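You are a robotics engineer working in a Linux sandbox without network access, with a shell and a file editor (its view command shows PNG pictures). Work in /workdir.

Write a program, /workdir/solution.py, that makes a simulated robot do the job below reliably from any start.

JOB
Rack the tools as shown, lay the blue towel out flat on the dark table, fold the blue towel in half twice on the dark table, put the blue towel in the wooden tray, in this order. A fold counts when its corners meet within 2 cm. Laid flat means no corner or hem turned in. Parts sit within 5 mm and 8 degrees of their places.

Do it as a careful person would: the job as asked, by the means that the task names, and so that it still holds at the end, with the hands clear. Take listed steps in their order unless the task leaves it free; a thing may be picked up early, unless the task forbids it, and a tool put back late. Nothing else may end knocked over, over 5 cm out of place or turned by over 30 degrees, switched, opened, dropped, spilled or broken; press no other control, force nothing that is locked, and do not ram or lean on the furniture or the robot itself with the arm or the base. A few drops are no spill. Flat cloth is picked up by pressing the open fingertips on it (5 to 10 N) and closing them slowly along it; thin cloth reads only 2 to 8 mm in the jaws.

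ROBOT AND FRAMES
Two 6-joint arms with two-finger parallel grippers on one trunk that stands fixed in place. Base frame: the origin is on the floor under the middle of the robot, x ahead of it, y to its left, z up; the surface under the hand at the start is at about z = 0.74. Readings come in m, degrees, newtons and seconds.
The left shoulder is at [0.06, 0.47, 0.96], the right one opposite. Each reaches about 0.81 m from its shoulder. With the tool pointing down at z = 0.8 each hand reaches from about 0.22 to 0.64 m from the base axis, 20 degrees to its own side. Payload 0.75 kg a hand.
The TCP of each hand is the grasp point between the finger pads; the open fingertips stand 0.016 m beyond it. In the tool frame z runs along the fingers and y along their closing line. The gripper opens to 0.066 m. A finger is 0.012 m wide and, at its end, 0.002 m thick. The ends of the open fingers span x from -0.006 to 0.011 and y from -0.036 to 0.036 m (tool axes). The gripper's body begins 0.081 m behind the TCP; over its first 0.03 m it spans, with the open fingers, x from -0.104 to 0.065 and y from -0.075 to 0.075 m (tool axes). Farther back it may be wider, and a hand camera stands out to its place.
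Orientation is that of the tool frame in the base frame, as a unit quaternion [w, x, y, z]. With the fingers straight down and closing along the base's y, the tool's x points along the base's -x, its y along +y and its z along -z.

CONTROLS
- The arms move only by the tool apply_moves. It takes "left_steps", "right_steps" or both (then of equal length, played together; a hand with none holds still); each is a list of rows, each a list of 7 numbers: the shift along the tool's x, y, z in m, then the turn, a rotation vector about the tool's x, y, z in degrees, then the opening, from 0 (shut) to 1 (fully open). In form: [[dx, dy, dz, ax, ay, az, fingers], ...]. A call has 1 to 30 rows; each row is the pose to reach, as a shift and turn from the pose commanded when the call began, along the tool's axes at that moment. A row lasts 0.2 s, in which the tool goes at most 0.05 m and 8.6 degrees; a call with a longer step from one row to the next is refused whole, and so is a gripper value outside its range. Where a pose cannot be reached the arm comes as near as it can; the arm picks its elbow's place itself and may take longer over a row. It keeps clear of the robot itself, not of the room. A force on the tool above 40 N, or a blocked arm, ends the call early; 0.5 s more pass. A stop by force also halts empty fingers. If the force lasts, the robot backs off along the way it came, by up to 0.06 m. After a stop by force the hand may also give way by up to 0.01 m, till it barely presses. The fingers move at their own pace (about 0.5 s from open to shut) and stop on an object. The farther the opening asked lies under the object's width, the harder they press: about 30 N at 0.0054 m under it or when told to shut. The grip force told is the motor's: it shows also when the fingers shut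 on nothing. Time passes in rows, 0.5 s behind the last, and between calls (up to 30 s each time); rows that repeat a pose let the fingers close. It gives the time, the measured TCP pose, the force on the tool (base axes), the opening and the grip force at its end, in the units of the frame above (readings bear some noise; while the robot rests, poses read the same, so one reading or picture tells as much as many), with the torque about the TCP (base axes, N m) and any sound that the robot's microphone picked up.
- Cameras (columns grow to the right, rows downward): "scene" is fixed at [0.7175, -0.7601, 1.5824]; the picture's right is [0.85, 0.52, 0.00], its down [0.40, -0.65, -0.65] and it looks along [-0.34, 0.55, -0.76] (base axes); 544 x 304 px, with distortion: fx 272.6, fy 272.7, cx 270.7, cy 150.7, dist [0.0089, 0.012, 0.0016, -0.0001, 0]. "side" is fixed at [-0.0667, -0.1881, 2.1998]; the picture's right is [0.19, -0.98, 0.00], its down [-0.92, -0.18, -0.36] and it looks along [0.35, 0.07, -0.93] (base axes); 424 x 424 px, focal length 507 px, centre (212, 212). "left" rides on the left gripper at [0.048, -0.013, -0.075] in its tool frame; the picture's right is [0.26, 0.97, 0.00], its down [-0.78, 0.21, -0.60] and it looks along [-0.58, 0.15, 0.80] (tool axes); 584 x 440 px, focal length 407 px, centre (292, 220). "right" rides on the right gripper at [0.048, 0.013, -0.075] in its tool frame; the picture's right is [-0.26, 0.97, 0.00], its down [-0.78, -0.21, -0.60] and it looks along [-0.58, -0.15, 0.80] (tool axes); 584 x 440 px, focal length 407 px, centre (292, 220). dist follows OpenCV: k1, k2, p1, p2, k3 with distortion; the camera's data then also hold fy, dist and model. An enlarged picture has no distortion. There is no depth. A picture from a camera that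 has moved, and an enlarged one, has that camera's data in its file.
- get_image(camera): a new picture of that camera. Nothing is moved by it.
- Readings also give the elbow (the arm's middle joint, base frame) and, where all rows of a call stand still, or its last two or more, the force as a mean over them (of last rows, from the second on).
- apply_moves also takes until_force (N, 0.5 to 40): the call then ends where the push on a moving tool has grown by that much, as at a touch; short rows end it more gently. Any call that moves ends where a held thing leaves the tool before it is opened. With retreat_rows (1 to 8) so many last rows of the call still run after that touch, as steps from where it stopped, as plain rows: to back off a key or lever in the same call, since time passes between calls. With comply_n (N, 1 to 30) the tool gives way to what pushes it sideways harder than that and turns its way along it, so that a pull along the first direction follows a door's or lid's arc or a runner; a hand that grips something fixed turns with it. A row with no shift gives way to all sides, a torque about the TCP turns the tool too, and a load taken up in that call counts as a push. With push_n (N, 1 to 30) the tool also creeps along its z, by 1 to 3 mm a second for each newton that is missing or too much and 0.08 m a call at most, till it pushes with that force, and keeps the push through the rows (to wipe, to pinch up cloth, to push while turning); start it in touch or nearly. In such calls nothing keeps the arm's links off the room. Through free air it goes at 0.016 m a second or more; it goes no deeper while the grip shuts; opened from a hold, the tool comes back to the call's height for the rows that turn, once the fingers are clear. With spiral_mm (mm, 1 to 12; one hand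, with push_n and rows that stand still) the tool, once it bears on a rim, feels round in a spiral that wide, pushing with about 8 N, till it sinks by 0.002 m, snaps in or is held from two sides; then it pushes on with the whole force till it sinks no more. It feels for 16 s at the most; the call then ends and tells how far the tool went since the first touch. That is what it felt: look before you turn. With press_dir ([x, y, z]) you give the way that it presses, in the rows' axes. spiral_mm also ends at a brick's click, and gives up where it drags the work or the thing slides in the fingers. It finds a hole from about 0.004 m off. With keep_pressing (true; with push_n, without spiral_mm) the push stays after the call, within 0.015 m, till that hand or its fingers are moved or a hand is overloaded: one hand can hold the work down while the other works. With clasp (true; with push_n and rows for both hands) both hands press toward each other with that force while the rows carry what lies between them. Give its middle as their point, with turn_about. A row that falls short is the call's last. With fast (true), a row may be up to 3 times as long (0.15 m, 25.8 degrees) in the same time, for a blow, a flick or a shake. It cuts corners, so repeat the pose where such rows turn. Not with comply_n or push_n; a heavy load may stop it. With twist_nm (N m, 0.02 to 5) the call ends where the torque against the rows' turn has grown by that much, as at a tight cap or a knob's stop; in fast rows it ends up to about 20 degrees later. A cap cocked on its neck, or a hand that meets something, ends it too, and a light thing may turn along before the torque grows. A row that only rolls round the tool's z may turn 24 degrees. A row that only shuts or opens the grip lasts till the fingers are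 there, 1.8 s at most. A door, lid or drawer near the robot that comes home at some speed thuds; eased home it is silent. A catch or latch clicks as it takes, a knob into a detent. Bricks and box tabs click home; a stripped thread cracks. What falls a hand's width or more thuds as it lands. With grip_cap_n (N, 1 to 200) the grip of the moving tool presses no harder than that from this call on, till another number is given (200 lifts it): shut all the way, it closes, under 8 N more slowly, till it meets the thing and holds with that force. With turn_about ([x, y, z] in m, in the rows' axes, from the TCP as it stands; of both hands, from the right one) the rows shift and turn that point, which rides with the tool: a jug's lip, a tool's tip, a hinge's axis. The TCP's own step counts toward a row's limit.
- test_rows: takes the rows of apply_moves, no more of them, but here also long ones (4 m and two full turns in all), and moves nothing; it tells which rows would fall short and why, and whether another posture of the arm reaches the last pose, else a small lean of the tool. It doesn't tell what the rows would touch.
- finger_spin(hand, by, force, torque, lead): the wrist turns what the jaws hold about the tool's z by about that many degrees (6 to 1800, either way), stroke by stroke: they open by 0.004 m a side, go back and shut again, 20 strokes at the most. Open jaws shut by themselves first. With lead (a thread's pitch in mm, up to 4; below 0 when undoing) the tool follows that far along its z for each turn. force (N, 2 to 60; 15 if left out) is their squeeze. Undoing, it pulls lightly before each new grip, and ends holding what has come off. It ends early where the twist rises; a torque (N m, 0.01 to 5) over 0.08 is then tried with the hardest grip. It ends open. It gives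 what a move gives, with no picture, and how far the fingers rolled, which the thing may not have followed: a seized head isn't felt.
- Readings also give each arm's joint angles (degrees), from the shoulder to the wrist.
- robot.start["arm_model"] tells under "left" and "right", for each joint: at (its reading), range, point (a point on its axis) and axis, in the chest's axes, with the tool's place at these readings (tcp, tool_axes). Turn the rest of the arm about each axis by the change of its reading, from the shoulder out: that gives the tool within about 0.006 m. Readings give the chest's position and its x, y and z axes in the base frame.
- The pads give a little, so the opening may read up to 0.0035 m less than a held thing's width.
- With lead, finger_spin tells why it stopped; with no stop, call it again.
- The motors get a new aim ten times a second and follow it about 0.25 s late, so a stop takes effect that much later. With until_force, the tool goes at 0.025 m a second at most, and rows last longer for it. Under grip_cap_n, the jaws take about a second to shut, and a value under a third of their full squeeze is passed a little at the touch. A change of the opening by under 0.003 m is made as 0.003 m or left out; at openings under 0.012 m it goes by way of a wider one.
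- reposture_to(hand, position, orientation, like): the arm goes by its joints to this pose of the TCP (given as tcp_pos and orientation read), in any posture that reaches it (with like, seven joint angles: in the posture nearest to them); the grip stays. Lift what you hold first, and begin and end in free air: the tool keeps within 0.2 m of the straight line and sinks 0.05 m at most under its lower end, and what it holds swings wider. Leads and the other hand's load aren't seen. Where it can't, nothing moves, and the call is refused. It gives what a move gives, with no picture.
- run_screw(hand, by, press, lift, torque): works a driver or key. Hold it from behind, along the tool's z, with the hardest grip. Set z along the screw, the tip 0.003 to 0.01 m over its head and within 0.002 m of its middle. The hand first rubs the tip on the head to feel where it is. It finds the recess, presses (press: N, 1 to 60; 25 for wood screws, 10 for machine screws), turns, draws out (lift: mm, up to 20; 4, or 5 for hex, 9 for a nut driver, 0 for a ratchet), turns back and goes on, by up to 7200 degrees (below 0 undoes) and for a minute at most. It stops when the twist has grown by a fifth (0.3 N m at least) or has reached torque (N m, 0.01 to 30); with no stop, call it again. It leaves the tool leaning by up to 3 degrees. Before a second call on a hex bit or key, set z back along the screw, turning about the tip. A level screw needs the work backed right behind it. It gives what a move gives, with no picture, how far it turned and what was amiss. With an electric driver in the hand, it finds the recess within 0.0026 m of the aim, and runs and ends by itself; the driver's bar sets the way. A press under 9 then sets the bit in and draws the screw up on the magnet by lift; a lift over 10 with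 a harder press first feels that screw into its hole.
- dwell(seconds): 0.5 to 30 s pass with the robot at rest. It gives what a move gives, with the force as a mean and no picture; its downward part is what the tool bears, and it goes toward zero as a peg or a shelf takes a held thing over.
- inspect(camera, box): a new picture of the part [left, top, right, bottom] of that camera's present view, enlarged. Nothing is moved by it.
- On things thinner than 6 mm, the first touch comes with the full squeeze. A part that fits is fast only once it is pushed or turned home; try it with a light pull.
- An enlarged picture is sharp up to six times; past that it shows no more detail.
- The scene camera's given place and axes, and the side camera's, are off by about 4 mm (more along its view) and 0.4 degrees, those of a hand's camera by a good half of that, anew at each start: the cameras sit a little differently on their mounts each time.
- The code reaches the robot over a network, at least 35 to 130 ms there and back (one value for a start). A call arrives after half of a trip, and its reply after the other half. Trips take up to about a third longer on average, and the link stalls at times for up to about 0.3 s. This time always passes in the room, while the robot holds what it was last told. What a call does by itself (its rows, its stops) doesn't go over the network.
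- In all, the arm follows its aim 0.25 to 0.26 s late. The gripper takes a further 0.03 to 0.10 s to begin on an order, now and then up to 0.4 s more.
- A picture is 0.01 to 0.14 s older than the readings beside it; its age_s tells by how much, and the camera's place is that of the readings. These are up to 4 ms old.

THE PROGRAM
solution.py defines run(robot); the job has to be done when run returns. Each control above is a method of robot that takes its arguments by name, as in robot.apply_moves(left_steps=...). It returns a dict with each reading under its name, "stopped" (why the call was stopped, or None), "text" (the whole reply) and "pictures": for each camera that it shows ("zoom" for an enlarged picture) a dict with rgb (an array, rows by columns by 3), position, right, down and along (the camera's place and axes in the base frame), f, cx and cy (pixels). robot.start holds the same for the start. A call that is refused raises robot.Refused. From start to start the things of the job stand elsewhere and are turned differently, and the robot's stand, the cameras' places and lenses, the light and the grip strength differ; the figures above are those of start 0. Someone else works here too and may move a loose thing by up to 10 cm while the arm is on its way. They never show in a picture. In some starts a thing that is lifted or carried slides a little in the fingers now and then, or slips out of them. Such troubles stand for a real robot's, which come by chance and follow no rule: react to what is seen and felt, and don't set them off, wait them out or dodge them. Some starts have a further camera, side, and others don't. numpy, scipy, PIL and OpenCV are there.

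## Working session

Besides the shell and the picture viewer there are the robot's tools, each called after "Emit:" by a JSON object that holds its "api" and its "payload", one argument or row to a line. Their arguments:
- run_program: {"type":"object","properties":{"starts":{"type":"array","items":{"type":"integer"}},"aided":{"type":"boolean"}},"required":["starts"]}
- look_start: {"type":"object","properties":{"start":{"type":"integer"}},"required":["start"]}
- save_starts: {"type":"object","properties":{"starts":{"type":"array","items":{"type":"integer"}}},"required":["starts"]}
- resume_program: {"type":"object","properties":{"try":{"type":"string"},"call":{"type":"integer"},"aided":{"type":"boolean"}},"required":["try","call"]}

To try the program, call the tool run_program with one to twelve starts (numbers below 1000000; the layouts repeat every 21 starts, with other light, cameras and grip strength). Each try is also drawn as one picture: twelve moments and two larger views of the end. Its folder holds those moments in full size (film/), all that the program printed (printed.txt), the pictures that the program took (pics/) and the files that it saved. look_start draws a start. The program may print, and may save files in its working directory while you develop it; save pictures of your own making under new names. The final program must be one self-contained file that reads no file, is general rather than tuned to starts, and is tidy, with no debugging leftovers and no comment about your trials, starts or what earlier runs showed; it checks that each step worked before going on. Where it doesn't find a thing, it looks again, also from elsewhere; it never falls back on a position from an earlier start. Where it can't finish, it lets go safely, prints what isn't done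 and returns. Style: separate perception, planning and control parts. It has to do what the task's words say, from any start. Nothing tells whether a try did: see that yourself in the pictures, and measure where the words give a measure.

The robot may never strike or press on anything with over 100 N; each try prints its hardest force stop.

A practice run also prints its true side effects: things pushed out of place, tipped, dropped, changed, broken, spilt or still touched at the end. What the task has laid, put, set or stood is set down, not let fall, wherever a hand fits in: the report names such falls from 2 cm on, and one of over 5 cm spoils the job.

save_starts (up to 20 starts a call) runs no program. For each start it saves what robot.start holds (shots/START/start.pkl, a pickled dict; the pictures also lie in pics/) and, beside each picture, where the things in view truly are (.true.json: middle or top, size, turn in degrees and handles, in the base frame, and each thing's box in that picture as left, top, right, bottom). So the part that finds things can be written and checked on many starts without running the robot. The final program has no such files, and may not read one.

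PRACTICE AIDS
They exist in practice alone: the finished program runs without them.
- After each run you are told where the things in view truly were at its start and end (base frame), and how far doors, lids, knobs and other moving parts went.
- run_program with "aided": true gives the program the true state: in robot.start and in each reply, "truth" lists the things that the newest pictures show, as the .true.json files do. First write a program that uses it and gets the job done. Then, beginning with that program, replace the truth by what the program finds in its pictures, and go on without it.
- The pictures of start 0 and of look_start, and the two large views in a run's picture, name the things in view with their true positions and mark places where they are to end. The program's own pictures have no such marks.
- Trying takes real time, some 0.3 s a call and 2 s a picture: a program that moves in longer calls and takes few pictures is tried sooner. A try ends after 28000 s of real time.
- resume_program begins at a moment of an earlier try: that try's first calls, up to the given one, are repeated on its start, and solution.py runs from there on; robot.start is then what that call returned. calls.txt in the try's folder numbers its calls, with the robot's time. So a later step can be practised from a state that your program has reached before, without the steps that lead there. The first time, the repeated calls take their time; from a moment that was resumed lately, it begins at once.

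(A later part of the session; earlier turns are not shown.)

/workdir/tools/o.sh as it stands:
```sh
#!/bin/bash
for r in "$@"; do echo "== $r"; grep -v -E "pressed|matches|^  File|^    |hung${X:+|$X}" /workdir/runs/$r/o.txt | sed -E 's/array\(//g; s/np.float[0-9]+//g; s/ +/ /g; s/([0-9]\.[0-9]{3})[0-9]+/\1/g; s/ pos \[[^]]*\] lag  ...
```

```bash
cd /workdir && cat src/e_towel_sight.py src/h_towel_plan.py
```

```text
# ======================================================================================
# Perception: the towel
# ======================================================================================

TOWEL_LONG, TOWEL_SHORT = 0.365, 0.265
TOWEL_DIAGONAL = float(np.hypot(TOWEL_LONG, TOWEL_SHORT))
CLOTH_Z = TABLE_Z + 0.002
ROUGH = 2.0  # the flaw of a hem's end that is no true corner


def disc(radius):
    return cv2.getStructuringElement(cv2.MORPH_ELLIPSE, (2 * int(round(radius)) + 1,) * 2)


def largest_part(mask):
    labels, count = ndimage.label(mask)
    return labels == 1 + np.argmax(np.bincount(labels.ravel())[1:]) if count else mask > 0


def warmth(view):
    """Logarithm of red over blue at each pixel."""
    rgb = cv2.GaussianBlur(view.rgb.astype(np.float32), (0, 0), 0.6) + 8.0
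    return np.log(rgb[..., 0] / rgb[..., 2])


def blue_part(view):
    rgb = cv2.GaussianBlur(view.rgb.astype(np.float32), (0, 0), 1.0)
    blue = (warmth(view) < -0.1) & (rgb[..., 2] > rgb[..., 1]) & (rgb[..., 2] > 35)
    return cv2.morphologyEx(blue.astype(np.uint8), cv2.MORPH_OPEN, disc(1))


def cloth_part(view, distance):
    """Pixels of the towel where it lies about so far off against the table, and how white each pixel is (0 to 1)."""
    per_metre = view.K[0, 0] / distance
    blue, warm = blue_part(view), warmth(view)
    body = cv2.morphologyEx(blue, cv2.MORPH_CLOSE, disc(0.008 * per_metre))
    near = cv2.dilate(body, disc(0.010 * per_metre))
    stripes = (cv2.erode(body - blue, disc(1)) & view.clear) > 0
    ground = ((cv2.dilate(near, disc(0.015 * per_metre)) - near) & view.clear) > 0
    if stripes.sum() < 20 or ground.sum() < 20:
        return body, np.zeros_like(warm)
    white = np.median(warm[stripes])
    pale = warm < (white + np.median(warm[ground])) / 2
    darkest = cv2.erode(cv2.GaussianBlur(warm, (0, 0), 1.0), disc(0.009 * per_metre))
    return (cv2.morphologyEx(body | (near & pale), cv2.MORPH_OPEN, disc(1)),
            np.clip((warm - darkest) / np.maximum(white - darkest, 0.08), 0.0, 1.0))


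def way_to_stripe(views, place, way):
    """How far along the way from this place the nearest white stripe lies; None if none shows."""
    steps = np.arange(-0.05, 0.05, 0.0005)
    spots = at_height(place + steps[:, None, None] * way + np.linspace(-0.008, 0.012, 6)[:, None] * across(way), CLOTH_Z)
    view = max(views, key=lambda v: v.sees(spots).mean())
    profile = view.sample(warmth(view), view.project(spots)[0]).mean(1)
    ridge = ndimage.gaussian_filter1d(profile, 5.0) - ndimage.gaussian_filter1d(profile, 25.0)
    best = np.argmax(ridge * (np.abs(steps) < 0.021))
    return steps[best] if view.sees(spots[max(best - 20, 0):best + 20]).mean() > 0.9 and abs(steps[best]) < 0.02 else None


Tip = namedtuple("Tip", "place inward angle")
Corner = namedtuple("Corner", "place inward long_edge flaw")
Hem = namedtuple("Hem", "ends length")
Rectangle = namedtuple("Rectangle", "centre axes size")


class TowelMap:
    """The towel's outline on the table, from one or more views."""

    def __init__(self, views, z=CLOTH_Z, chart=Chart((0.20, -0.90), (1.0, 0.55), 0.0015)):
        self.views, self.chart = views, chart
        votes, weights = np.zeros((2,) + chart.shape, np.float32)
        self.whiteness, best = np.zeros((2,) + chart.shape, np.float32)
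        places = chart.places()
        for view in views:
            height = view.pose.p[2] - z
            weight = view.coverage(chart, z, 0.5) * (height ** 2 / (height ** 2 + length(places - view.pose.p[:2]) ** 2)) ** 4
            cloth, whiteness = cloth_part(view, 1.15 * height)
            votes += weight * view.flatten(cloth * 255, chart, z) / 255.0
            self.whiteness[weight > best] = view.flatten(whiteness, chart, z)[weight > best]
            best = np.maximum(best, weight)
            weights += weight
        self.seen = weights > 0
        self.mask = ndimage.binary_fill_holes(largest_part(votes > 0.55 * weights))
        self.area = self.mask.sum() * chart.step ** 2
        self.found = self.area > 0.001
        if self.found:
            contour = max(cv2.findContours(self.mask.astype(np.uint8), cv2.RETR_EXTERNAL, cv2.CHAIN_APPROX_NONE)[0], key=len)
            self.outline = chart.place(contour[:, 0, ::-1])
            self.centre = places[self.mask].mean(0)

    def unseen_rim(self):
        """Places next to the outline that no view shows."""
        rim = cv2.dilate(self.mask.astype(np.uint8), disc(5)) > 0
        return self.chart.place(np.argwhere(rim & ~self.seen))

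    def around(self, places, radius=0.03):
        """Within the radius of each place: the share of cloth, the way toward it and the share that is seen."""
        offsets = (np.argwhere(disc(8)) - 8) * radius / 8
        spots = np.asarray(places)[..., None, :] + offsets
        cloth = self.chart.sample(self.mask, spots)
        return cloth.mean(-1), unit(cloth @ offsets), self.chart.sample(self.seen, spots).mean(-1)

    def tips(self):
        """The pointed places of the outline that are in full view, sharpest first."""
        share, inward, seen = self.around(self.outline)
        share = ndimage.gaussian_filter1d(share, 1.5, mode="wrap")
        peaks = (share == ndimage.minimum_filter1d(share, int(0.04 / self.chart.step), mode="wrap")) & (share < 0.42) & (seen > 0.8)
        return sorted((Tip(self.outline[i], inward[i], 360.0 * share[i]) for i in np.flatnonzero(peaks)), key=lambda c: c.angle)

    def tip_near(self, place, reach):
        return min((c for c in self.tips() if length(c.place - place) < reach), key=lambda c: length(c.place - place), default=None)

    def stripes_near(self, place):
        """The direction of the stripes on the cloth round this place."""
        chart = Chart.around(place, 0.045, 0.001)
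        inside = cv2.erode((self.chart.sample(self.mask, chart.places()) > 0.9).astype(np.uint8), disc(3))
        total = 0j
        for view in self.views:
            shade = cv2.GaussianBlur(view.flatten(warmth(view), chart, CLOTH_Z), (0, 0), 1.0)
            slope = np.gradient(shade, axis=0) + 1j * np.gradient(shade, axis=1)
            total += (slope ** 2)[(inside & cv2.erode(view.coverage(chart).astype(np.uint8), disc(3))) > 0].sum()
        return across(direction(np.degrees(np.angle(total)) / 2))

    def corner(self, tip):
        """The tip as a corner of the towel. Its flaw is under 1 if it looks like a true one that lies flat."""
        first = np.argmin(length(self.outline - tip.place))
        middles, edges, crooked = [], [], []
        for step in (1, -1):
            run = self.outline[(first + step * np.arange(45)) % len(self.outline)]
            run = run[np.abs(length(run - tip.place) - 0.029) < 0.021]
            if len(run) < 5:
                return Corner(tip.place, tip.inward, across(tip.inward), np.inf)
            middles.append(run.mean(0))
            edge = np.linalg.svd(run - middles[-1])[2][0]
            edges.append(edge * np.sign(edge @ (middles[-1] - tip.place)))
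            crooked.append(np.std(run @ across(edge)))
        normals = across(np.array(edges))
        meeting = np.linalg.lstsq(normals, (normals * middles).sum(1), rcond=None)[0]
        stripes = self.stripes_near(tip.place + 0.035 * tip.inward)
        skew = np.abs(normals @ stripes)
        flaws = (abs(edges[0] @ edges[1]) / 0.3, skew.min() / 0.25, length(meeting - tip.place) / 0.008, max(crooked) / 0.0018)
        return Corner(meeting if flaws[2] < 1 else tip.place, unit(edges[0] + edges[1]), edges[np.argmin(skew)], max(flaws))

    def corners(self):
        return [self.corner(tip) for tip in self.tips()]

    def stripes_follow(self, start, end):
        """The share of this line on which the stripes run along it."""
        chart = Chart(np.minimum(start, end) - 0.04, np.maximum(start, end) + 0.04, 0.002)
        shade = ndimage.gaussian_filter(self.chart.sample(self.whiteness, chart.places()), 1.0)
        slope = (np.gradient(shade, axis=0) + 1j * np.gradient(shade, axis=1)) / complex(*across(unit(end - start)))
        grain = ndimage.gaussian_filter(slope ** 2 * ndimage.binary_erosion(self.chart.sample(self.mask, chart.places()) > 0.5, disc(2)), 5.0)
        return np.mean(chart.sample(np.cos(np.angle(grain)) * (grain != 0), np.linspace(start, end, 20)) > 0.7)

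    def hems_from_corners(self):
        """Long edges that lie uppermost all the way from a true corner to another tip."""
        hems = []
        for corner, end in permutations(self.corners(), 2):
            way, span = unit(end.place - corner.place), length(end.place - corner.place)
            if corner.flaw <= min(1.6, end.flaw) and 0.27 < span < TOWEL_LONG + 0.03 and corner.long_edge @ way > 0.9:
                inward = across(way) * np.sign(across(way) @ corner.inward)
                if self.stripes_follow(corner.place + 0.035 * (inward + way), end.place + 0.025 * inward - 0.08 * way) > 0.6:
                    true = end.flaw < 1.3 and end.long_edge @ way < -0.9 and end.inward @ inward > 0
                    hems.append(Hem([corner, end if true else Corner(end.place, unit(end.inward - 0.5 * way), -way, ROUGH)], span))
        return hems

    def hems_on_outline(self):
        """The stretches of the outline where a long edge lies open: a stripe runs along it at a set depth."""
        rim = ndimage.gaussian_filter1d(self.outline, 2.0, axis=0, mode="wrap")
        along = unit(np.roll(rim, -5, 0) - np.roll(rim, 5, 0))
        inward = across(along) * np.sign(self.chart.sample(self.mask, rim + 0.006 * across(along)).mean() - 0.5)
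        depths = np.arange(0.001, 0.028, 0.001)
        white = self.chart.sample(self.whiteness, rim[:, None] + depths[:, None] * inward[:, None]) > 0.5
        deepest = (white * depths).max(1)
        corners = [c for c in self.corners() if c.flaw < 1.3]
        hems = []
        for low, high in ((0.0015, 0.008), (0.0095, 0.018)):
            good = ndimage.median_filter((deepest > low) & (deepest < high), 25, mode="wrap")
            order = np.roll(np.arange(len(rim)), -np.argmin(good))
            for (part,) in ndimage.find_objects(ndimage.label(good[order])[0]):
                run = order[part]
                if len(run) < 60:
                    continue
                ends = []
                for piece in (run[:24], run[:-25:-1]):
                    edge = unit(rim[piece[-1]] - rim[piece[6]])
                    rough = Corner(rim[piece[0]], unit(edge + unit(inward[piece[6:]].mean(0))), edge, ROUGH)
                    ends.append(next((c for c in corners if length(c.place - rough.place) < 0.035 and c.long_edge @ edge > 0.9), rough))
                line = np.concatenate([[ends[0].place], rim[run[20:-20:10]], [ends[1].place]])
                hems.append(Hem(ends, length(np.diff(line, axis=0)).sum()))
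        return hems

    def gaps(self, places):
        """How far these places are from the outline."""
        return length(np.asarray(places)[..., None, :] - self.outline).min(-1)

    def misfit(self, size):
        """How far the outline is from being a rectangle of this size, the longer side first."""
        box = self.rectangle()
        return max(np.abs(box.size - size).max(), self.gaps(box.centre + (square_rim(21) * box.size) @ box.axes).max())

    def is_flat(self, shortfall):
        """Whether the whole towel shows, with four square corners and edges that lack no more than so much."""
        box = self.rectangle()
        corners = self.outline[((self.outline - box.centre) @ box.axes.T @ [[1, 1, -1, -1], [1, -1, -1, 1]]).argmax(0)]
        share, _, seen = self.around(corners, 0.02)
        edges = length(corners - np.roll(corners, -1, 0)) - [TOWEL_SHORT, TOWEL_LONG] * 2
        return self.area > 0.96 * TOWEL_LONG * TOWEL_SHORT and share.max() < 0.375 and seen.min() > 0.75 and edges.min() > -shortfall

    def middle_line(self, place, way):
        """The middle of the cloth on the line through this place."""
        steps = np.arange(-0.25, 0.25, 0.001)
        line = place + steps[:, None] * way
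        cloth = self.chart.sample(self.mask, line[:, None] + np.linspace(-0.015, 0.015, 7)[:, None] * across(way)).mean(1)
        return cloth @ line / cloth.sum()

    def edge_from(self, place, way):
        """Where the cloth ends on the way from this place."""
        steps = np.arange(0.0005, 0.1, 0.001)
        return place + way * 0.001 * self.chart.sample(self.mask, place + steps[:, None] * way).sum()

    def middle_from_stripe(self, way):
        """How far along the way the towel's middle line lies from the stripe next to it."""
        found = [way_to_stripe(self.views, self.middle_line(self.centre + side * across(way), way), way) for side in np.linspace(-0.1, 0.1, 7)]
        return np.clip(-np.median([step for step in found if step is not None] or 0.0), -0.004, 0.004)

    def rectangle(self):
        """The smallest rectangle round the outline; its first axis is the longer one."""
        centre, size, angle = cv2.minAreaRect(self.outline.astype(np.float32))
        if size[0] < size[1]:
            size, angle = size[::-1], angle + 90.0
        return Rectangle(np.array(centre), turn(2, angle)[:2, :2].T, np.array(size))


# ======================================================================================
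# Planning: where and how to work the towel
# ======================================================================================

PINCH_OPENING = 0.056
CLOTH_SQUEEZE = 15.0
TIP_DEPTH = 0.040  # from a tip of the cloth to the middle of a pinch that closes toward it
SIDE_INSET, HEM_INSET = 0.022, 0.036  # from the short and the long edge to the middle of a pinch at a true corner
FOLD_INSET = 0.011  # from the first fold to the pinch that makes the second
TILT_CREEP = 0.00012  # for each degree of tilt, pressed fingers end so much farther out
BEFORE_TABLE = TABLE_FRONT - 0.04  # cloth that hangs here is wiped straight by the table's edge as it is drawn on
AHEAD, LEFTWARD = np.eye(2)
PACKET_DROP = 0.20  # by so much the twice folded towel hangs from a pinch at its closed corner

# A posture on the cloth, and the side (along the tool's y) of the inner finger.
Pinch = namedtuple("Pinch", "posture inner cost")
# The yaws of the hands that hold the cloth, their distance when abreast, and how far the cloth hangs down.
Hang = namedtuple("Hang", "yaws span drop")


def beyond_reach(planner, places, reach):
    return np.maximum(length(places - planner.model.shoulder[:2]) - reach, 0.0)


def plan_lane(planners, room):
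    """A free strip along which the right hand can draw out the towel: where its tip is to end, and the direction."""
    x, y, angle = options(np.arange(0.33, 0.44, 0.01), np.arange(-0.12, 0.20, 0.01), np.arange(-60.0, -19.0, 5.0))
    tip, way = np.stack([x, y], -1), direction(angle)
    entry = tip - way * ((x - BEFORE_TABLE) / way[:, 0])[:, None]
    strip = entry[:, None] + np.linspace(0.0, 1.0, 14)[:, None] * (tip + 0.39 * way - entry)[:, None]
    cost = np.maximum(0.10 - room.distance(at_height(strip, TABLE_Z), ["base plate"]), 0.0).max(-1)
    cost += 2.0 * (beyond_reach(planners["right"], entry, 0.70) + beyond_reach(planners["right"], strip[:, -1], 0.66)
                   + beyond_reach(planners["left"], tip + 0.06 * way, 0.58))
    best = np.argmin(cost + 0.01 * np.abs(angle + 45.0) / 20 + 0.05 * length(tip - [0.36, 0.04]))
    return tip[best], way[best]


def plan_spot(planners, room):
    """Middle of the place for the flat towel, whose long edges run along the table's front edge."""
    centre = np.stack(options(np.arange(0.415, 0.426, 0.005), np.arange(-0.20, 0.16, 0.005)), -1)
    half = np.array([TOWEL_SHORT, TOWEL_LONG]) / 2
    cost = 2.0 * room.crowding(centre - 0.02 * AHEAD, half + 0.02 * AHEAD, 0.04) + 0.4 * room.crowding(centre, half, 0.10)
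    for hand in HANDS:
        hold = centre + (half - 0.025) * [1.0, SIDE[hand]]
        cost += (beyond_reach(planners[hand], hold, 0.56) / 0.15) ** 2 + 0.5 * room.crowding(hold, 0.0, 0.10, over=0.85)
    return centre[np.argmin(cost + 0.2 * length(centre - [0.42, -0.02]))]


def pinch_choices(planner, places, inward, cost=0.0, later_turn=0.0, slack=25.0, anchored=False, onward=0.0, z=CLOTH_Z, **how):
    """Postures for a pinch at one of the places that closes about along the inward way, the best first.

    The fingers start either side of the place and meet there; if anchored, they meet where the inner one starts.
    The hand has to be able to go on by the onward shift.
    """
    places, inward = np.atleast_2d(places), np.atleast_2d(inward)
    index, flip, off, tilt = options(np.arange(len(places)), (-90.0, 90.0), np.unique(np.linspace(-slack, slack, 11)), np.arange(-24.0, 43.0, 6.0))
    closing = bearing(inward)[index] + off
    follow = direction(closing) * anchored * PINCH_OPENING / 2 + onward
    creep = direction(closing + flip) * TILT_CREEP * tilt[:, None]
    poses = tool_at(at_height(places[index] - creep, z), attitude(closing + flip, tilt))
    roll = wrap(closing + flip - planner.model.heading(places[index]))
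    cost = (np.broadcast_to(cost, len(places))[index] + np.abs(off) / 20 + np.abs(tilt) / 30 + np.abs(roll) / 200
            + np.maximum(np.maximum(np.abs(roll), np.abs(roll + later_turn)) - 110.0, 0.0) / 20)
    fine = planner.usable(Pose(poses.p + at_height(follow, 0.0), poses.R))[1] > 0
    fine &= places[index, 0] - np.abs(direction(closing)[:, 0]) * PINCH_OPENING / 2 > TABLE_FRONT + 0.008
    return [Pinch(choice.posture, -np.sign(flip[choice.index]), choice.cost)
            for choice in planner.ranked(poses, np.where(fine, cost, np.inf), gap=0.006, most=40, opening=PINCH_OPENING, touch_table=True, **how)]


def grip_at(corner):
    """Place and inward way of a pinch at this end of a long edge. At a true corner it closes along the short edge."""
    if corner.flaw >= ROUGH:
        return corner.place + TIP_DEPTH * corner.inward, corner.inward
    short_edge = across(corner.long_edge) * np.sign(across(corner.long_edge) @ corner.inward)
    return corner.place + SIDE_INSET * corner.long_edge + HEM_INSET * short_edge, short_edge


def plan_pinches(planners, places, **how):
    """A Pinch for each hand at its (places, inward ways[, cost, later turn]), or None."""
    return choose_together(planners, {hand: pinch_choices(planners[hand], *place, **how) for hand, place in places.items()})


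def hold_choices(planner, place, yaw, slack, upright):
    """Postures with the fingertips at the place and about this yaw; if upright, both tips are at the same height."""
    heading, now = planner.model.heading(place), planner.arm.aim.R[:, 2]
    off, toward, angle = options(np.linspace(-slack, slack, 5), (0.0, 180.0) if upright else np.arange(-80.0, 81.0, 20.0), np.arange(0.0, 100.0, 6.0))
    poses = tool_at(place, tipped(yaw + off, toward + (yaw + off if upright else heading), angle))
    cost = np.abs(off) / 15 + angle / 40 + length(poses.R[:, :, 2] - now) * 2.0
    return planner.ranked(poses, cost, gap=0.005, most=60, touch_table=True, other=False)


def plan_holds(planners, places, yaws, upright=False):
    """Postures in which the hands hold the cloth at these places."""
    for slack, level in ((10.0, upright), (10.0, False), (60.0, False)):
        found = choose_together(planners, {hand: hold_choices(planners[hand], places[hand], yaw, slack, level) for hand, yaw in yaws.items()})
        if found is not None:
            return {hand: choice.posture for hand, choice in found.items()}
    note("no hold", places, yaws, {h: len(hold_choices(planners[h], places[h], yaws[h], 60.0, False)) for h in yaws})  #DEV
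    raise Trouble("the arms cannot hold the towel there")


def plan_packet(planners, room):
    """Where the closed corner of the twice folded towel is to lie, for the right hand to take it from there."""
    corner = np.stack(options([0.49], np.arange(-0.14, 0.10, 0.005)), -1)
    cost = room.crowding(corner - 0.14 * AHEAD, (0.14, 0.11), 0.05)
    return corner[np.argmin(cost + (beyond_reach(planners["right"], corner, 0.56) / 0.10) ** 2)]


def plan_way_in(planner, tray, outward, long_edge, yaw):
    """The diagonal along which to draw the packet into the tray, and the hand's yaw for that.

    The packet is held at this yaw by its outward corner, from which its long edge runs the given way.
    """
    def cost(plan):
        way, new_yaw, flipped = plan
        ends = at_height(tray.centre + np.outer([-0.21, 0.09], way), TABLE_Z + np.array([PACKET_DROP, 0.02]))
        roll = np.abs(wrap(new_yaw - planner.model.heading(ends))).max()
        return 0.5 * flipped + roll / 100 + sum(10.0 * (not hold_choices(planner, end, new_yaw, 10.0, False)) for end in ends)

    plans = []
    for along, aside in product((1.0, -1.0), repeat=2):
        way = unit([along * TOWEL_LONG, aside * TOWEL_SHORT] @ tray.axes)
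        flipped = (across(way) @ tray.axes[0] * -along) * (across(outward) @ long_edge) < 0
        plans.append((way, yaw + bearing(way) - bearing(outward) + 180.0 * flipped, flipped))
    return min(plans, key=cost)[:2]
```

```bash
cd /workdir && W=130 X='dipped|stretch|hems|variant|spot' tools/o.sh 045_start25 045_start26 045_start56 045_start39 | cut -c1-150
```

```text
== 045_start25
[4 6s] MAP area .206 misfit .039 [.225 .140] [1.8 3.2 1.7 .8 1.2] [642 -298 748] [732 -254] [711 -175] [541 -280] open .2
~ R 2.5/15 [20 42s] tip [.429 -.016] [.373 -.927] [.978 -.204] 2.941 .291 [396 -60 747] [449 0] [596 -59] [649 -183] open .33
~ R 3.1/15 [40 95s] tip [.386 .003] [.921 -.388] [.320 -.947] 2.350 .338 [649 -220 792] [603 -157] [379 18 768] [392 -37 746] open .26
~ R 12.3/14 [62 150s] tip [.438 .086] [.248 -.968] [.806 -.590] 1.372 .361 [436 96 770] [494 -53] [650 -195] [600 -90] open .35
~ L 2.5/15 [83 195s] down [507 222 757] [410 69] [489 -132] [492 -50] open .33 [[512. 193.] [506. -122.]]
[92 210s] MAP area .367 misfit .095 [.380 .166] [2.4 4.6 2.0 1.3 2.3 3.2 2.4] [540 224 754] [410 68] [500 -157] [492 -50] open .35
~ R 2.8/16 [108 246s] tip [.335  .004] [.567 -.823] [.821 -.569] 2.930 .383 [329 7 743] [429 -24 757] [673 -202 753] [550 -62] open .37
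~ L 2.5/25 [128 282s] down [490 208] [319 142] [506 -141] [318 -34 755] open .51 [[509. 208.] [509. -135.]]
[137 295s] MAP area .574 misfit .095 [.394 .213 ] [2.5 1.5 2.1] [490 202] [319 142] [510 -146] [318 -34 755] open .53
~ R 13.2/14 [153 329s] tip [.399 .048] [.292 -.956] [.760 -.649] 1.413 .358 [399 45 744] [467 27 763] [647 -233 750] [540 -113 752] open .27
~ R 2.5/16 [173 377s] tip [.400 .021] [.553 -.832] [.89  -.455] 1.742 .339 [665 -209 775] [619 -153 752] [388 14] [462 -51 746] open .36
~ R .0/20 ~ R 2.2/15 [196 433s] time cap
== 045_start26
[4 6s] MAP area .252 misfit .075 [.273 .138] [2.5 .5 3.3] [679 -314] [740 -245] [662 -233 786] [547 -405] open .23
~ R 2.9/15 [22 44s] tip [.313 -.026] [.788 -.615] [.994 .108] .522 .378 [342 -79 759] [314 -26 746] [499 -73 744] [653 -221 748] open .47
~ L 2.2/15 [31 61s] ! {'stopped': 'stopped in row 9 L hand: the held thing L the tool; the commanded pose is now the measured one'}
[31 61s] LOST
[44 83s] MAP area .197 misfit .047 [.207 .128] [1.7 2.0 3.1 3.6 1.7] [365 -115] [479 -101 743] [440 -79 753] [472 -88 768] open .1
~ R 5.0/15 [60 122s] tip [.460 -.104] [.980 -.196] [.785 .618] 2.622 .212 [651 -237 753] [554 -67 745] [443 -117] [604 -192 744] open .31
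~ R 2.2/14 [83 175s] tip [.461 .111] [.152 -.988] [.652 -.757] 1.467 .381 [456 113 744] [524 -45 743] [646 -212] [492 -166 747] open .37
~ L 2.5/16 [104 218s] down [505 157] [411 31] [493 -207 743] [415 -132] open .39 [[507. 139.] [508. -201.]]
[113 237s] MAP area .450 misfit .085 [.393 .162] [1.6 2.2 1.8 1.9 3.7 2.8 2.8] [514 166] [410 31] [486 -219] [415 -132] open .42
~ R 3.2/15 [128 268s] tip [.377  -.052] [.990 -.134] [.732 -.680] 1.436 .308 [373 -49 745] [440 -69 743] [603 -256] [549 -180] open .3
~ R 2.9/15 [148 313s] tip [.377 .036] [.672 -.740] [.953 .301] 2.167 .366 [566 -88] [641 -211] [382 -7 747] [385 25] open .52
~ L 2.5/14 [169 356s] down [377 -126] [509 -204 744] [300 44 744] [515 123] open .54 [[506. 134.] [506. -192.]]
[181 376s] MAP area .598 misfit .105 [.359 .257] [3.1 2.2 2.2 .5 2.6 3.5 7.0 3.6] [377 -127] [543 -200 767] [300 44 744] [512 124]
~ L 2.5/24 R 12.2/12 [198 401s] edge [364 -250 743] [205 -192 752] [226 130 744] [407 78] open .72 [[236. 110. 764.] [237. -168. 762.]]
[209 418s] MAP area .685 misfit .061 [.399 .256] [7.7 1.3 123.3 2.4 2.9] [363 -255 745] [209 -180 649] [236 147 676] [404 77] open
[215 430s] pulled {'L': [.131 .034 ] 'R': [.14  .026]} [[.126 .026 -.001 ] [.136 .031  .001]]
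[215 430s] time cap
== 045_start56
[12 25s] MAP area .244 misfit .053 [.224 .153] [3.3 1.3 2.0 2.2 1.8] [630 -317 744] [729 -297] [647 -232 798] [505 -258] open .23
~ R 2.8/33 [29 67s] tip [.372 -.024] [.917 -.398] [.926 .375] .377 .280 [452 -26 752] [379 -23] [567 -8] [642 -147 752] open .33
~ R 2.5/20 [51 121s] tip [.401 .143] [.445 -.895] [.934 -.356] .550 .364 [442 -52 743] [636 -131 744] [437 51 743] [407 143 748] open .4
~ L 2.2/26 [72 165s] down [357 1 746] [518 -71] [297 169] [519 256] open .56 [[514. 244.] [511. -79.]]
[83 190s] MAP area .623 misfit .121 [.383 .259 ] [.2 2.2 1.4 2.5 1.0 2.4] [357 1 746] [514 -65 743] [297 169] [536 271] open .58
~ L 2.8/14 R 4.5/17 [101 217s] edge [413 -92] [238 -58 754] [230 249 749] [439 214] open .77 [[235. 224. 764.] [234. -57. 757.]]
[116 243s] MAP area .760 misfit .044 [.364 .237] [.5 2.7 1.2 .5 1.7] [414 -91] [263 -88 652] [241 253 674] [434 214] open .71
[122 256s] pulled {'L': [.113 .029] 'R': [.134 .021]} [[.110 .024 -.001] [.131 .029 .003]]
[132 272s] MAP area 1.051 misfit .028 [.383 .280] [.4 1.1 .5 1.6 1.7] [547 -69] [282 -99] [287 270] [540 249] open .98
~ L 2.8/14 R 2.5/14 [149 300s] ! {'R hand out of reach approached as far as the arm can': "row 2 row 2: the arm would meet the robot's body; short by 
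[150 300s] edge [455 -109] [237 -96 743] [232 263 747] [438 239] open .83 [[235. 240. 764.] [238. -75. 763.]]
[165 324s] MAP area .839 misfit .025 [.371 .233] [5.4 .3 .3 13.5 1.6 1.7] [454 -109] [238 -102 704] [242 260 673] [436 239] open .
[171 336s] pulled {'L': [.112  .016] 'R': [.098 .008]} [[.108 .010 -.001 ] [.094 .012 .003]]
[181 351s] MAP area 1.078 misfit .022 [.387 .279] [.4 .5 .6 1.5 1.6] [545 -103] [272 -85] [289 285] [542 256] open 1.0
~ L 2.8/14 R 9.5/10 [199 379s] edge [455 -109] [234 -100 739] [234 267 746] [420 230] open .85 [[236. 245. 764.] [237. -80. 761.]]
[214 404s] MAP area .851 misfit .036 [.375 .237] [.5 .2 7.8 59.4 2.4] [454 -109] [236 -97 706] [243 266 673] [415 231 743] open .7
[220 418s] pulled {'L': [.13  .012] 'R': [.098 .004]} [[.126 .006 -.001] [.097 .010 .002]]
[227 432s] time cap
== 045_start39
[4 7s] MAP area .262 misfit .045 [.225 .146] [3.6 .6 1.1 4.5 2.3] [662 -415] [733 -332] [726 -373 766] [528 -458] open .25
~ R 3.0/14 [20 42s] tip [.360 .020] [.493 -.869] [.970 -.240] .341 .358 [325 -131 743] [366 16 743] [532 -50 747] [654 -219 744] open .53
~ R 2.3/28 [40 89s] tip [.328 .012] [.753 -.656] [.100 -.994] .808 .378 [523 -151] [636 -213] [427 0 751] [337 8] open .36
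~ L 3.0/28 [61 130s] down [515 -49] [506 -233] [476 57] [514 123] open .24 [[512. 117.] [509. -211.]]
[71 148s] MAP area .268 misfit .081 [.359 .128] [2.6 .9 1.8 2.4 1.6 4.8] [515 -49] [493 -220 743] [475 57] [523 140] open .25
~ R 3.6/28 [90 194s] tip [.435 .071] [.512 -.858] [.916 -.400] 1.228 .349 [440 63] [458 -69 762] [625 -230] [658 -82] open .41
~ R 2.3/17 [110 244s] tip [.336 .004] [.943  -.332] [.399 -.916] .480 .370 [644 -215 744] [535 -118] [339 1 745] [359 -134] open .42
~ L 14.9/14 [131 284s] down [518 -226 743] [439 -98] [497 121] [343 67] open .4 [[510. 120.] [509. -212.]]
[140 300s] MAP area .434 misfit .120 [.399 .193] [1.9 2.3 .7 2.5] [516 -247] [439 -98] [494 123 743] [343 67] open .41
~ L 2.6/23 R 1.2/9 [158 327s] edge [203 -197 732] [400 -183 755] [442 137 748] [229 120 753] open .84 [[234. 96. 761.] [235. -181. 764.]]
[175 354s] MAP area .800 misfit .041 [.373 .226] [.3 .8 1.0 2.3] [254 -235 678] [399 -182 754] [442 137 748] [239 123 670] open .7
[181 366s] pulled {'L': [.110 -.015] 'R': [.119 -.023]} [[.107 -.022 .000] [.114 -.015 -.000]]
[191 384s] MAP area .983 misfit .030 [.358 .28 ] [.4 1.2 .5 3.7 1.8] [291 -232] [524 -214 773] [547 118 748] [279 104] open .93
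~ L 3.0/27 R 2.6/15 [210 412s] edge [232 -229 769] [404 -186 754] [438 132 748] [222 112 751] open .77 [[232. 98. 762.] [235. -184. 765.]]
[223 432s] time cap
```

```bash
cd /workdir && cat tools/top.py tools/sh.py tools/replay.py; cat src/m_control.py
```

```text
import sys
from lib import *
# top.py cols step radius run:calls
cols=int(sys.argv[1]);step=float(sys.argv[2]);rad=float(sys.argv[3]);ims=[];lab=[]
for a in sys.argv[4:]:
    run,calls=a.split(':');L,M,V=allviews(run)
    for g in calls.split(','):
        if '-' in g: a,b=g.split('-');vs=[V[c] for c in range(int(a),int(b or 9999)+1) if c in V]
        else: vs=[V[int(c)] for c in g.split('+')]
        t=[tr(v,'blue towel') for v in vs if tr(v,'blue towel')];t=t[-1] if t else None
        ch=Chart.around(t['centre'] if t else TowelMap(vs).centre,rad,step);P=ch.places();best=np.zeros(ch.shape);im=np.zeros(ch.shape+(3,),np.uint8)
        for k,v in enumerate(vs):
            w=v.coverage(ch,.742,.4)*(1-.1*k);m=w>best;im[m]=v.flatten(v.rgb,ch,.742)[m];best=np.maximum(best,w)
        im=up(im)
        for k,p in enumerate(t['own_corners'] if t else []):
            q=tuple(int(x) for x in (np.array(ch.shape)-1-ch.cell(np.array(p)))[::-1]);cv2.circle(im,q,3,(0,0,255),1);cv2.putText(im,f'{k}:{(p[2]-.74)*1e3:.0f}',(q[0]+5,q[1]),0,.4,(0,0,255),1)
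        ims.append(im);lab.append(f"{run.split('start')[1]}:{g}")
mont(ims,'/workdir/view/a.png',cols,1,lab)
import sys
from lib import *
# usage: sh.py cols scale run:calls,... ...
cols=int(sys.argv[1]);sc=float(sys.argv[2]);ims=[];lab=[]
for a in sys.argv[3:]:
    run,calls=a.split(':');L,M,V=allviews(run,('left','right','scene','side'));S=[]
    for c in calls.split(','):
        if '-' in c: a,b=c.split('-');S+=range(int(a),int(b or 9999)+1)
        else: S.append(int(c))
    for c in S:
        if c not in V: continue
        v=V[c];im=v.rgb.copy();t=tr(v,'blue towel');hand=v.cam in HANDS
        im=up(im) if hand else im[:,:,::-1].copy()
        if t and not os.environ.get('NOT'):
            for k,p in enumerate(t['own_corners']):
                q,d=v.project(np.array(p))
                if d<=0.01: continue
                q=np.array(v.size)-1-q if hand else q;q=tuple(int(x) for x in q);cv2.circle(im,q,4,(0,0,255),1);cv2.putText(im,str(k),(q[0]+5,q[1]),0,.5,(0,0,255),1)
        ims.append(im);lab.append(f"{run.split('start')[1]}:{c} {v.cam}")
mont(ims,'/workdir/view/a.png',cols,sc,lab)
# replay(run, stop_call, current): runs the run's program on its logged replies; returns its globals and the frames' locals at the end
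import os,sys,pickle,cv2,numpy as np,traceback
os.environ['OMP_NUM_THREADS']=os.environ['OPENBLAS_NUM_THREADS']='1'
class Stop(BaseException): pass
def load(run):
    L=[];f=open(f'/workdir/runs/{run}/log.stream','rb')
    while True:
        try: L.append(pickle.load(f))
        except EOFError: return L
def full(r):
    r=dict(r);r['pictures']={c:{**p,'rgb':cv2.imdecode(p['rgb'],1)} for c,p in r.get('pictures',{}).items()};return r
class Replay:
    class Refused(Exception): pass
    def __init__(s,L,stop): s.L=L;s.n=0;s.stop=stop;s.start=full(L[0][2])
    def __getattr__(s,name):
        def f(**k):
            s.n+=1
            if s.n>=min(s.stop,len(s.L)): raise Stop
            if s.L[s.n][0]!=name:
                if name=='reposture_to': s.n-=1;raise s.Refused
                print('diverged at',s.n,name,s.L[s.n][0]);raise Stop
            return full(s.L[s.n][2])
        return f
def replay(run,stop=1e9,current=False,hook=None):
    d='/tmp/rp/'+run;os.makedirs(d,exist_ok=True);os.chdir(d);G={'__name__':'sol'}
    src=open('/workdir/solution.py' if current else f'/workdir/runs/{run}/solution.py').read()
    exec(compile(src,'solution.py','exec'),G)
    if hook: hook(G)
    G['SPY']=G['Spy'](Replay(load(run),stop));F={}
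    try: G['main'](G['SPY'])
    except BaseException as e:
        if not isinstance(e,Stop): traceback.print_exc()
        tb=e.__traceback__
        while tb: F[tb.tb_frame.f_code.co_name]=tb.tb_frame.f_locals;tb=tb.tb_next
    os.chdir('/workdir');return G,F
# ======================================================================================
# Control: moving the arms
# ======================================================================================

NO_CAP = 200.0  # the grip cap that leaves the full squeeze
SLACK = np.array([0.12, 0.85, 0.37, 0.1, 0.15, 0.1])  # how far each joint's friction lets it trail its command, either way
JOINT_STIFFNESS = 4.0  # N m a degree
TOOL_STIFFNESS = 800.0  # N a metre, upward


class Arm:
    """What is known of one arm: its model, the joint angles last commanded and the latest readings."""

    def __init__(self, hand, start):
        self.hand = hand
        self.model = ArmModel(hand, start)
        self.take_readings(start)
        self.command = self.joints
        self.command_known = True
        self.slack, self.sag = np.zeros((2, 6))
        self.grip = self.width

    def take_readings(self, reply):
        w, x, y, z = reply[self.hand + "_orientation"]
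        self.read = Pose(np.array(reply[self.hand + "_tcp_pos"]), Rotation.from_quat([x, y, z, w]).as_matrix())
        self.angles = [float(angle) for angle in reply[self.hand + "_joint angles"]]
        self.force = np.array(reply.get(self.hand + "_mean force", reply[self.hand + "_force"]))
        self.width = reply[self.hand + "_gripper_width"]
        self.squeeze = reply[self.hand + "_finger_force"]

    @property
    def joints(self):
        return self.model.true_joints(self.read, self.angles)

    @property
    def command(self):
        """The true joint angles that the arm would have without the sag and friction of its joints."""
        return self._sent + self.model.errors[:6]

    @command.setter
    def command(self, q):
        self._sent = q - self.model.errors[:6]

    @property
    def pose(self):
        """Where the tool truly is."""
        return self.model.forward(self.joints)

    @property
    def aim(self):
        return self.model.forward(self.command)

    @property
    def fingertip(self):
        return self.pose.p + self.pose.R @ FINGERTIP

    def allowing_for_lag(self, target):
        """The aim that brings the tool to the target if it keeps its present lag."""
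        pose, aim = self.pose, self.aim
        return Pose(target.p + aim.p - pose.p, aim.R @ pose.R.T @ target.R)

    def take_commands(self, path):
        """Note the commands that were just run. Over short moves the sag is averaged, since each ends a little off by chance."""
        weight = 1.0 if np.abs(path[-1] - self.command).max() > 4.0 else 0.75
        for step in np.diff(np.vstack([self.command, path]), axis=0):
            self.slack = np.clip(self.slack + step, -SLACK, SLACK)
        self.command = path[-1]
        self.sag += weight * (self.command - self.slack - self.joints - self.sag)

    def leading(self, target):
        """Commands that take up the joints' slack at once and then lead the tool straight to the target."""
        path = self.model.straight(self.joints, target)
        way = path[-1] - (self.command - self.slack - self.sag)
        return np.vstack([self.command, path + self.sag + np.where(np.abs(way) > 0.06, np.sign(way) * SLACK, self.slack)])

    def give_under(self, force):
        """How far the commands have to run ahead of the joints for a push of this force straight down."""
        heights = self.model.forward(self.joints + 0.01 * np.vstack([np.zeros(6), np.eye(6)])).p[:, 2]
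        return force * (heights[0] - heights[1:]) / np.radians(0.01) / JOINT_STIFFNESS

    def rows(self, path, grips):
        p, R = self.model.forward(self._sent)
        poses = self.model.forward(path - self.model.errors[:6])
        shifts, turns = (poses.p - p) @ R, to_rotvec(R.T @ poses.R)
        return np.column_stack([shifts, turns, np.clip(grips / MAX_OPENING, 0.0, 1.0)]).tolist()


def eased(count):
    """Fractions of a way for so many rows, with a gentle start and end."""
    speed = np.minimum(np.minimum(np.arange(count) + 1, count - np.arange(count)), 2.5)
    return np.cumsum(speed) / speed.sum()


def resampled(path, fractions):
    return np.stack([np.interp(fractions, np.linspace(0.0, 1.0, len(path)), column) for column in path.T], -1)


class Body:
    """Both arms and the cameras. All poses and angles are true ones; the readings' errors are dealt with here."""

    ROW_TIME = 0.2

    def __init__(self, robot):
        self.robot = robot
        self.room = Room()
        self.arms = {hand: Arm(hand, robot.start) for hand in HANDS}
        self.models = {hand: arm.model for hand, arm in self.arms.items()}
        self.planners = {hand: Planner(self.arms[hand], self.arms[OTHER[hand]], self.room) for hand in HANDS}
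        self.fixed_cameras = [name for name in robot.start["pictures"] if name not in HANDS]
        self.reply = robot.start

    def _call(self, name, **arguments):
        self.reply = getattr(self.robot, name)(**arguments)
        for arm in self.arms.values():
            arm.take_readings(self.reply)

    def look(self, camera, box=None):
        """A new view, or this part of it enlarged, with the robot's own parts marked as blocked."""
        if box is None:
            picture = self.robot.get_image(camera=camera)["pictures"][camera]
        else:
            picture = self.robot.inspect(camera=camera, box=box)["pictures"]["zoom"]
        view = View(picture, self.models[camera], self.arms[camera].width) if camera in HANDS else View(picture)
        for hand, arm in self.arms.items():
            if hand != camera:
                view.hide_balls(*arm.model.balls(arm.joints, arm.width))
        return view

    def wait(self, seconds):
        self._call("dwell", seconds=seconds)

    def play(self, rows, grips=None, **how):
        """Run rows of joint angles, the same number for each hand. Returns whether all of them were run."""
        count = len(next(iter(rows.values())))
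        grips = {hand: np.broadcast_to((grips or {}).get(hand, self.arms[hand].grip), count) for hand in rows}
        for part in np.array_split(np.arange(count), -(-count // 30)):
            steps = {hand + "_steps": self.arms[hand].rows(rows[hand][part], grips[hand][part]) for hand in rows}
            self._call("apply_moves", **steps, **how)
            cut_short = bool(self.reply["stopped"]) or any("out of reach" in key for key in self.reply)
            for hand in rows:
                arm = self.arms[hand]
                arm.grip = float(grips[hand][part[-1]])
                arm.take_commands(rows[hand][part])
                if cut_short:
                    arm.command, arm.command_known, arm.sag = arm.joints, False, np.zeros(6)
                elif "push_n" in how:
                    aim = arm.aim
                    way = aim.R @ how.get("press_dir", (0.0, 0.0, 1.0))
                    crept = way * ((arm.pose.p - aim.p) @ way + 0.003)
                    arm.command, arm.command_known = arm.model.inverse(Pose(aim.p + crept, aim.R)), False
            if cut_short:
                return False
        return True

    def follow(self, paths, speed=0.2, hold=0, grips=None, **how):
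        """Lead the hands along their paths in step, at this speed at the most, and stay for some rows."""
        fine = np.linspace(0.0, 1.0, 129)
        costs = np.full(128, 1e-4)
        for hand, path in paths.items():
            q = resampled(path, fine)
            p, R = self.models[hand].forward(q)
            costs = np.max([costs, length(np.diff(p, axis=0)) / (speed * self.ROW_TIME), np.abs(np.diff(q, axis=0)).max(1) / 12.0,
                            length(to_rotvec(np.swapaxes(R[:-1], 1, 2) @ R[1:])) / 7.8], 0)
        count = int(np.ceil(costs.sum()))
        while np.diff(eased(count), prepend=0.0).max() * costs.sum() > 1.0:
            count += 1
        stations = np.interp(np.append(eased(count), [1.0] * hold) * costs.sum(), np.append(0.0, np.cumsum(costs)), fine)
        return self.play({hand: resampled(path, stations) for hand, path in paths.items()}, grips, **how)

    def glide(self, goals, speed=0.2, hold=0, grips=None):
        """Go straight to these postures."""
        paths = {hand: self.models[hand].glide(self.arms[hand].command, goal) for hand, goal in goals.items()}
        return self.follow(paths, speed, hold, grips)

    def travel(self, goals, speed=0.2, hold=0, grips=None, gap=0.03, **how):
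        """Go to these postures by free routes; both arms at once if they keep clear of each other that way."""
        for hand in goals:
            self.regain_command(hand)
        if len(goals) == 2:
            paths = {hand: self.planners[hand].route(goal, gap, other=False, **how) for hand, goal in goals.items()}
            apart = [self.planners["left"].clearance(paths["left"], other=other, **how) for other in (paths["right"], False)]
            if (apart[0] >= np.minimum(apart[1], min(apart[0][0], apart[0][-1], 0.03))).all():
                return self.follow(paths, speed, hold, grips)
        order = sorted(goals, key=lambda hand: -self.planners[hand].clearance(goals[hand], **how))
        return all([self.follow({hand: self.planners[hand].route(goals[hand], gap, **how)}, speed, hold, grips) for hand in order])

    def shift(self, aims, speed=0.1, hold=0, grips=None, **how):
        """Move the aims straight to poses nearby."""
        paths = {hand: self.models[hand].straight(self.arms[hand].command, aim) for hand, aim in aims.items()}
        for hand, path in paths.items():
            if np.abs(np.diff(path, axis=0)).max() > 20.0:
                paths[hand] = self.models[hand].glide(self.arms[hand].command, path[-1])
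        return self.follow(paths, speed, hold, grips, **how)

    def lift(self, hands, height, speed=0.1, **how):
        """Raise the hands by this height, or by as much of it as their joints allow."""
        aims = {}
        for hand in hands:
            arm = self.arms[hand]
            ease = arm.model.ease(arm.model.straight(arm.command, raised(arm.aim, height)))
            aims[hand] = raised(arm.aim, height * np.cumprod(ease[1:] > min(ease[0], 0.0) - 1.0).mean())
        return self.shift(aims, speed, **how)

    def settle(self, targets, speed=0.08, **how):
        """Move so that the tools, not just their aims, come to the targets."""
        return self.shift({hand: self.arms[hand].allowing_for_lag(t) for hand, t in targets.items()}, speed, 1, **how)

    def steer(self, hand, target, speed=0.08):
        """Bring the tool straight to a target nearby, as exactly as the joints' friction allows."""
        return self.follow({hand: self.arms[hand].leading(target)}, speed, 1)

    def home_in(self, hand, target, tolerance):
        """Come down to just over the target, and try for a while to get plumb over it within the tolerance."""
        for count, height in enumerate((0.009, 0.0045, 0.004, 0.0035, 0.003, 0.003)):
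            if count < 2 or length((self.arms[hand].pose.p - target.p)[:2]) > tolerance:
                self.steer(hand, raised(target, height))
                miss(self, hand, raised(target, height))  #DEV

    def sink(self, hand, goal, force, beyond=0.0):
        """Go plumb down to the goal or so far beyond, pushing with up to this force or till something clicks; then ease off.

        Returns how far over the goal the tool stays, and whether there was a click.
        """
        arm, push, click = self.arms[hand], 0.0, False
        for _ in range(25):
            height, more = arm.pose.p[2] - goal.p[2], min(4.0, force + 0.5 - push)
            if click or push >= force or height < 0.0015 - beyond:
                break
            if push > 2.5:
                plumb = 0.6 * (arm.model.inverse(raised(goal, height)) - arm.joints)
                went = self.follow({hand: np.array([arm.command, arm.command + plumb + arm.give_under(more)])}, 0.08, 1)
            else:
                push, more = push / 2, min(more, TOOL_STIFFNESS * (height + beyond))
                went = self.steer(hand, raised(goal, height - more / TOOL_STIFFNESS))
            push = max(push + more - TOOL_STIFFNESS * (height - (arm.pose.p[2] - goal.p[2])), 0.0) * went
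            click = "snap" in (self.reply.get("heard") or "")
            miss(self, hand, goal, 'push %.0f' % push)  #DEV
            if not went:
                break
        if push > 2.5:
            self.follow({hand: np.array([arm.command, arm.command - arm.give_under(np.clip(arm.force[2], 0.0, push))])}, 0.08, 1)
            miss(self, hand, goal, 'eased')  #DEV
        return arm.pose.p[2] - goal.p[2], click

    def set_grips(self, grips, rows=1, **how):
        """Open or shut the fingers evenly over so many rows, the arms at rest."""
        t = np.arange(1, rows + 1) / rows
        ramps = {hand: self.arms[hand].grip + t * (grip - self.arms[hand].grip) for hand, grip in grips.items()}
        return self.play({hand: np.tile(self.arms[hand].command, (rows, 1)) for hand in grips}, ramps, **how)

    def pushing(self, hands, force, way=-UP):
        """What a call needs to push with this force: one hand this way, two hands each along its fingers."""
        first, *others = hands
        return {"push_n": force} if others else {"push_n": force, "press_dir": (self.arms[first].aim.R.T @ way).tolist()}

    def press(self, hands, force, rows, way=-UP, **how):
        """Creep on till the tools push with that force."""
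        return self.set_grips({hand: self.arms[hand].grip for hand in hands}, rows, **self.pushing(hands, force, way), **how)

    def regain_command(self, hand):
        """In free air, give the arm an absolute pose again after a call that ended at an unknown one."""
        arm = self.arms[hand]
        if not arm.command_known:
            pose = raised(arm.read, 0.008)
            x, y, z, w = Rotation.from_matrix(pose.R).as_quat()
            try:
                self._call("reposture_to", hand=hand, position=pose.p.tolist(), orientation=[w, x, y, z], like=arm.angles)
            except self.robot.Refused:
                return
            arm.command, arm.command_known = arm.model.inverse(pose) + arm.model.errors[:6], True
```

```bash
cd /workdir && ls -lt --time-style=+%d_%H:%M exp | awk '{print $6,$7,$5}' | tr '\n' ';'; echo; for r in $(ls runs | cut -d_ -f1 | sort -u); do n=$(ls -d runs/${r}_* | wc -l); d=$(ls -d runs/${r}_* | head -1); echo -n "$r n=$n $(stat -c %y $d/solution.py 2>/dev/null| cut -c9-16); "; done; which gcc cc g++ clang tcc; python3 -c "import mujoco" ; python3 -c "import numba"; df -h /workdir | tail -1
```

```text
  ;27_01:01 counter 2;27_00:43 cl8.py 982;27_00:33 f3.py 413;26_23:53 f2.py 1263;26_22:32 r2.py 558;26_22:32 dev3.py 5248;26_21:40 r1.py 349;26_21:11 j1.py 739;26_20:39 t1.py 1743;26_20:34 cl7.py 890;26_19:51 e3.py 369;26_19:27 e2.py 1109;26_19:14 e1.py 1603;26_18:04 p1.py 1771;26_17:40 cl6.py 534;26_17:26 g1.py 1504;26_17:26 dev.py 3148;26_16:58 dev2.py 707;26_16:58 cl5.py 600;26_16:00 cl4.py 1141;26_15:41 cl3.py 768;26_15:20 cl2.py 829;26_15:02 cl1.py 2038;26_14:48 ctl.py 2317;26_14:38 calib.py 832;26_14:38 base.py 2802;
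003 n=1 26 14:36; 004 n=4 26 14:39; 005 n=1 26 14:49; 006 n=1 26 15:04; 007 n=6 26 15:22; 008 n=4 26 15:24; 009 n=4 26 15:42; 010 n=1 26 15:54; 011 n=1 26 15:59; 012 n=1 26 16:00; 013 n=1 26 16:01; 014 n=4 26 16:13; 015 n=1 26 16:50; 016 n=8 26 17:01; 017 n=1 26 17:22; 018 n=8 26 17:27; 019 n=10 26 17:43; 020 n=7 26 18:05; 021 n=1 26 18:27; 022 n=1 26 18:40; 023 n=1 26 18:56; 024 n=1 26 19:06; 025 n=1 26 19:11; 026 n=1 26 19:15; 027 n=1 26 19:27; 028 n=1 26 19:39; 029 n=1 26 19:41; 030 n=1 26 19:44; 031 n=1 26 19:52; 032 n=12 26 20:08; 033 n=12 26 20:40; 034 n=6 26 21:00; 035 n=4 26 21:10; 036 n=3 26 21:11; 037 n=8 26 21:20; 038 n=10 26 21:41; 039 n=8 26 22:03; 040 n=8 26 22:33; 041 n=12 26 22:56; 042 n=12 26 23:24; 043 n=1 26 23:54; 044 n=1 27 00:36; 045 n=12 27 00:45; /dev/vda        252G  8.8G   73G  11% /which: no gcc in (/usr/local/sbin:/usr/local/bin:/usr/sbin:/usr/bin:/sbin:/bin)
which: no cc in (/usr/local/sbin:/usr/local/bin:/usr/sbin:/usr/bin:/sbin:/bin)
which: no g++ in (/usr/local/sbin:/usr/local/bin:/usr/sbin:/usr/bin:/sbin:/bin)
which: no clang in (/usr/local/sbin:/usr/local/bin:/usr/sbin:/usr/bin:/sbin:/bin)
which: no tcc in (/usr/local/sbin:/usr/local/bin:/usr/sbin:/usr/bin:/sbin:/bin)
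Traceback (most recent call last):
  File "<string>", line 1, in <module>
    import numba
ModuleNotFoundError: No module named 'numba'
```

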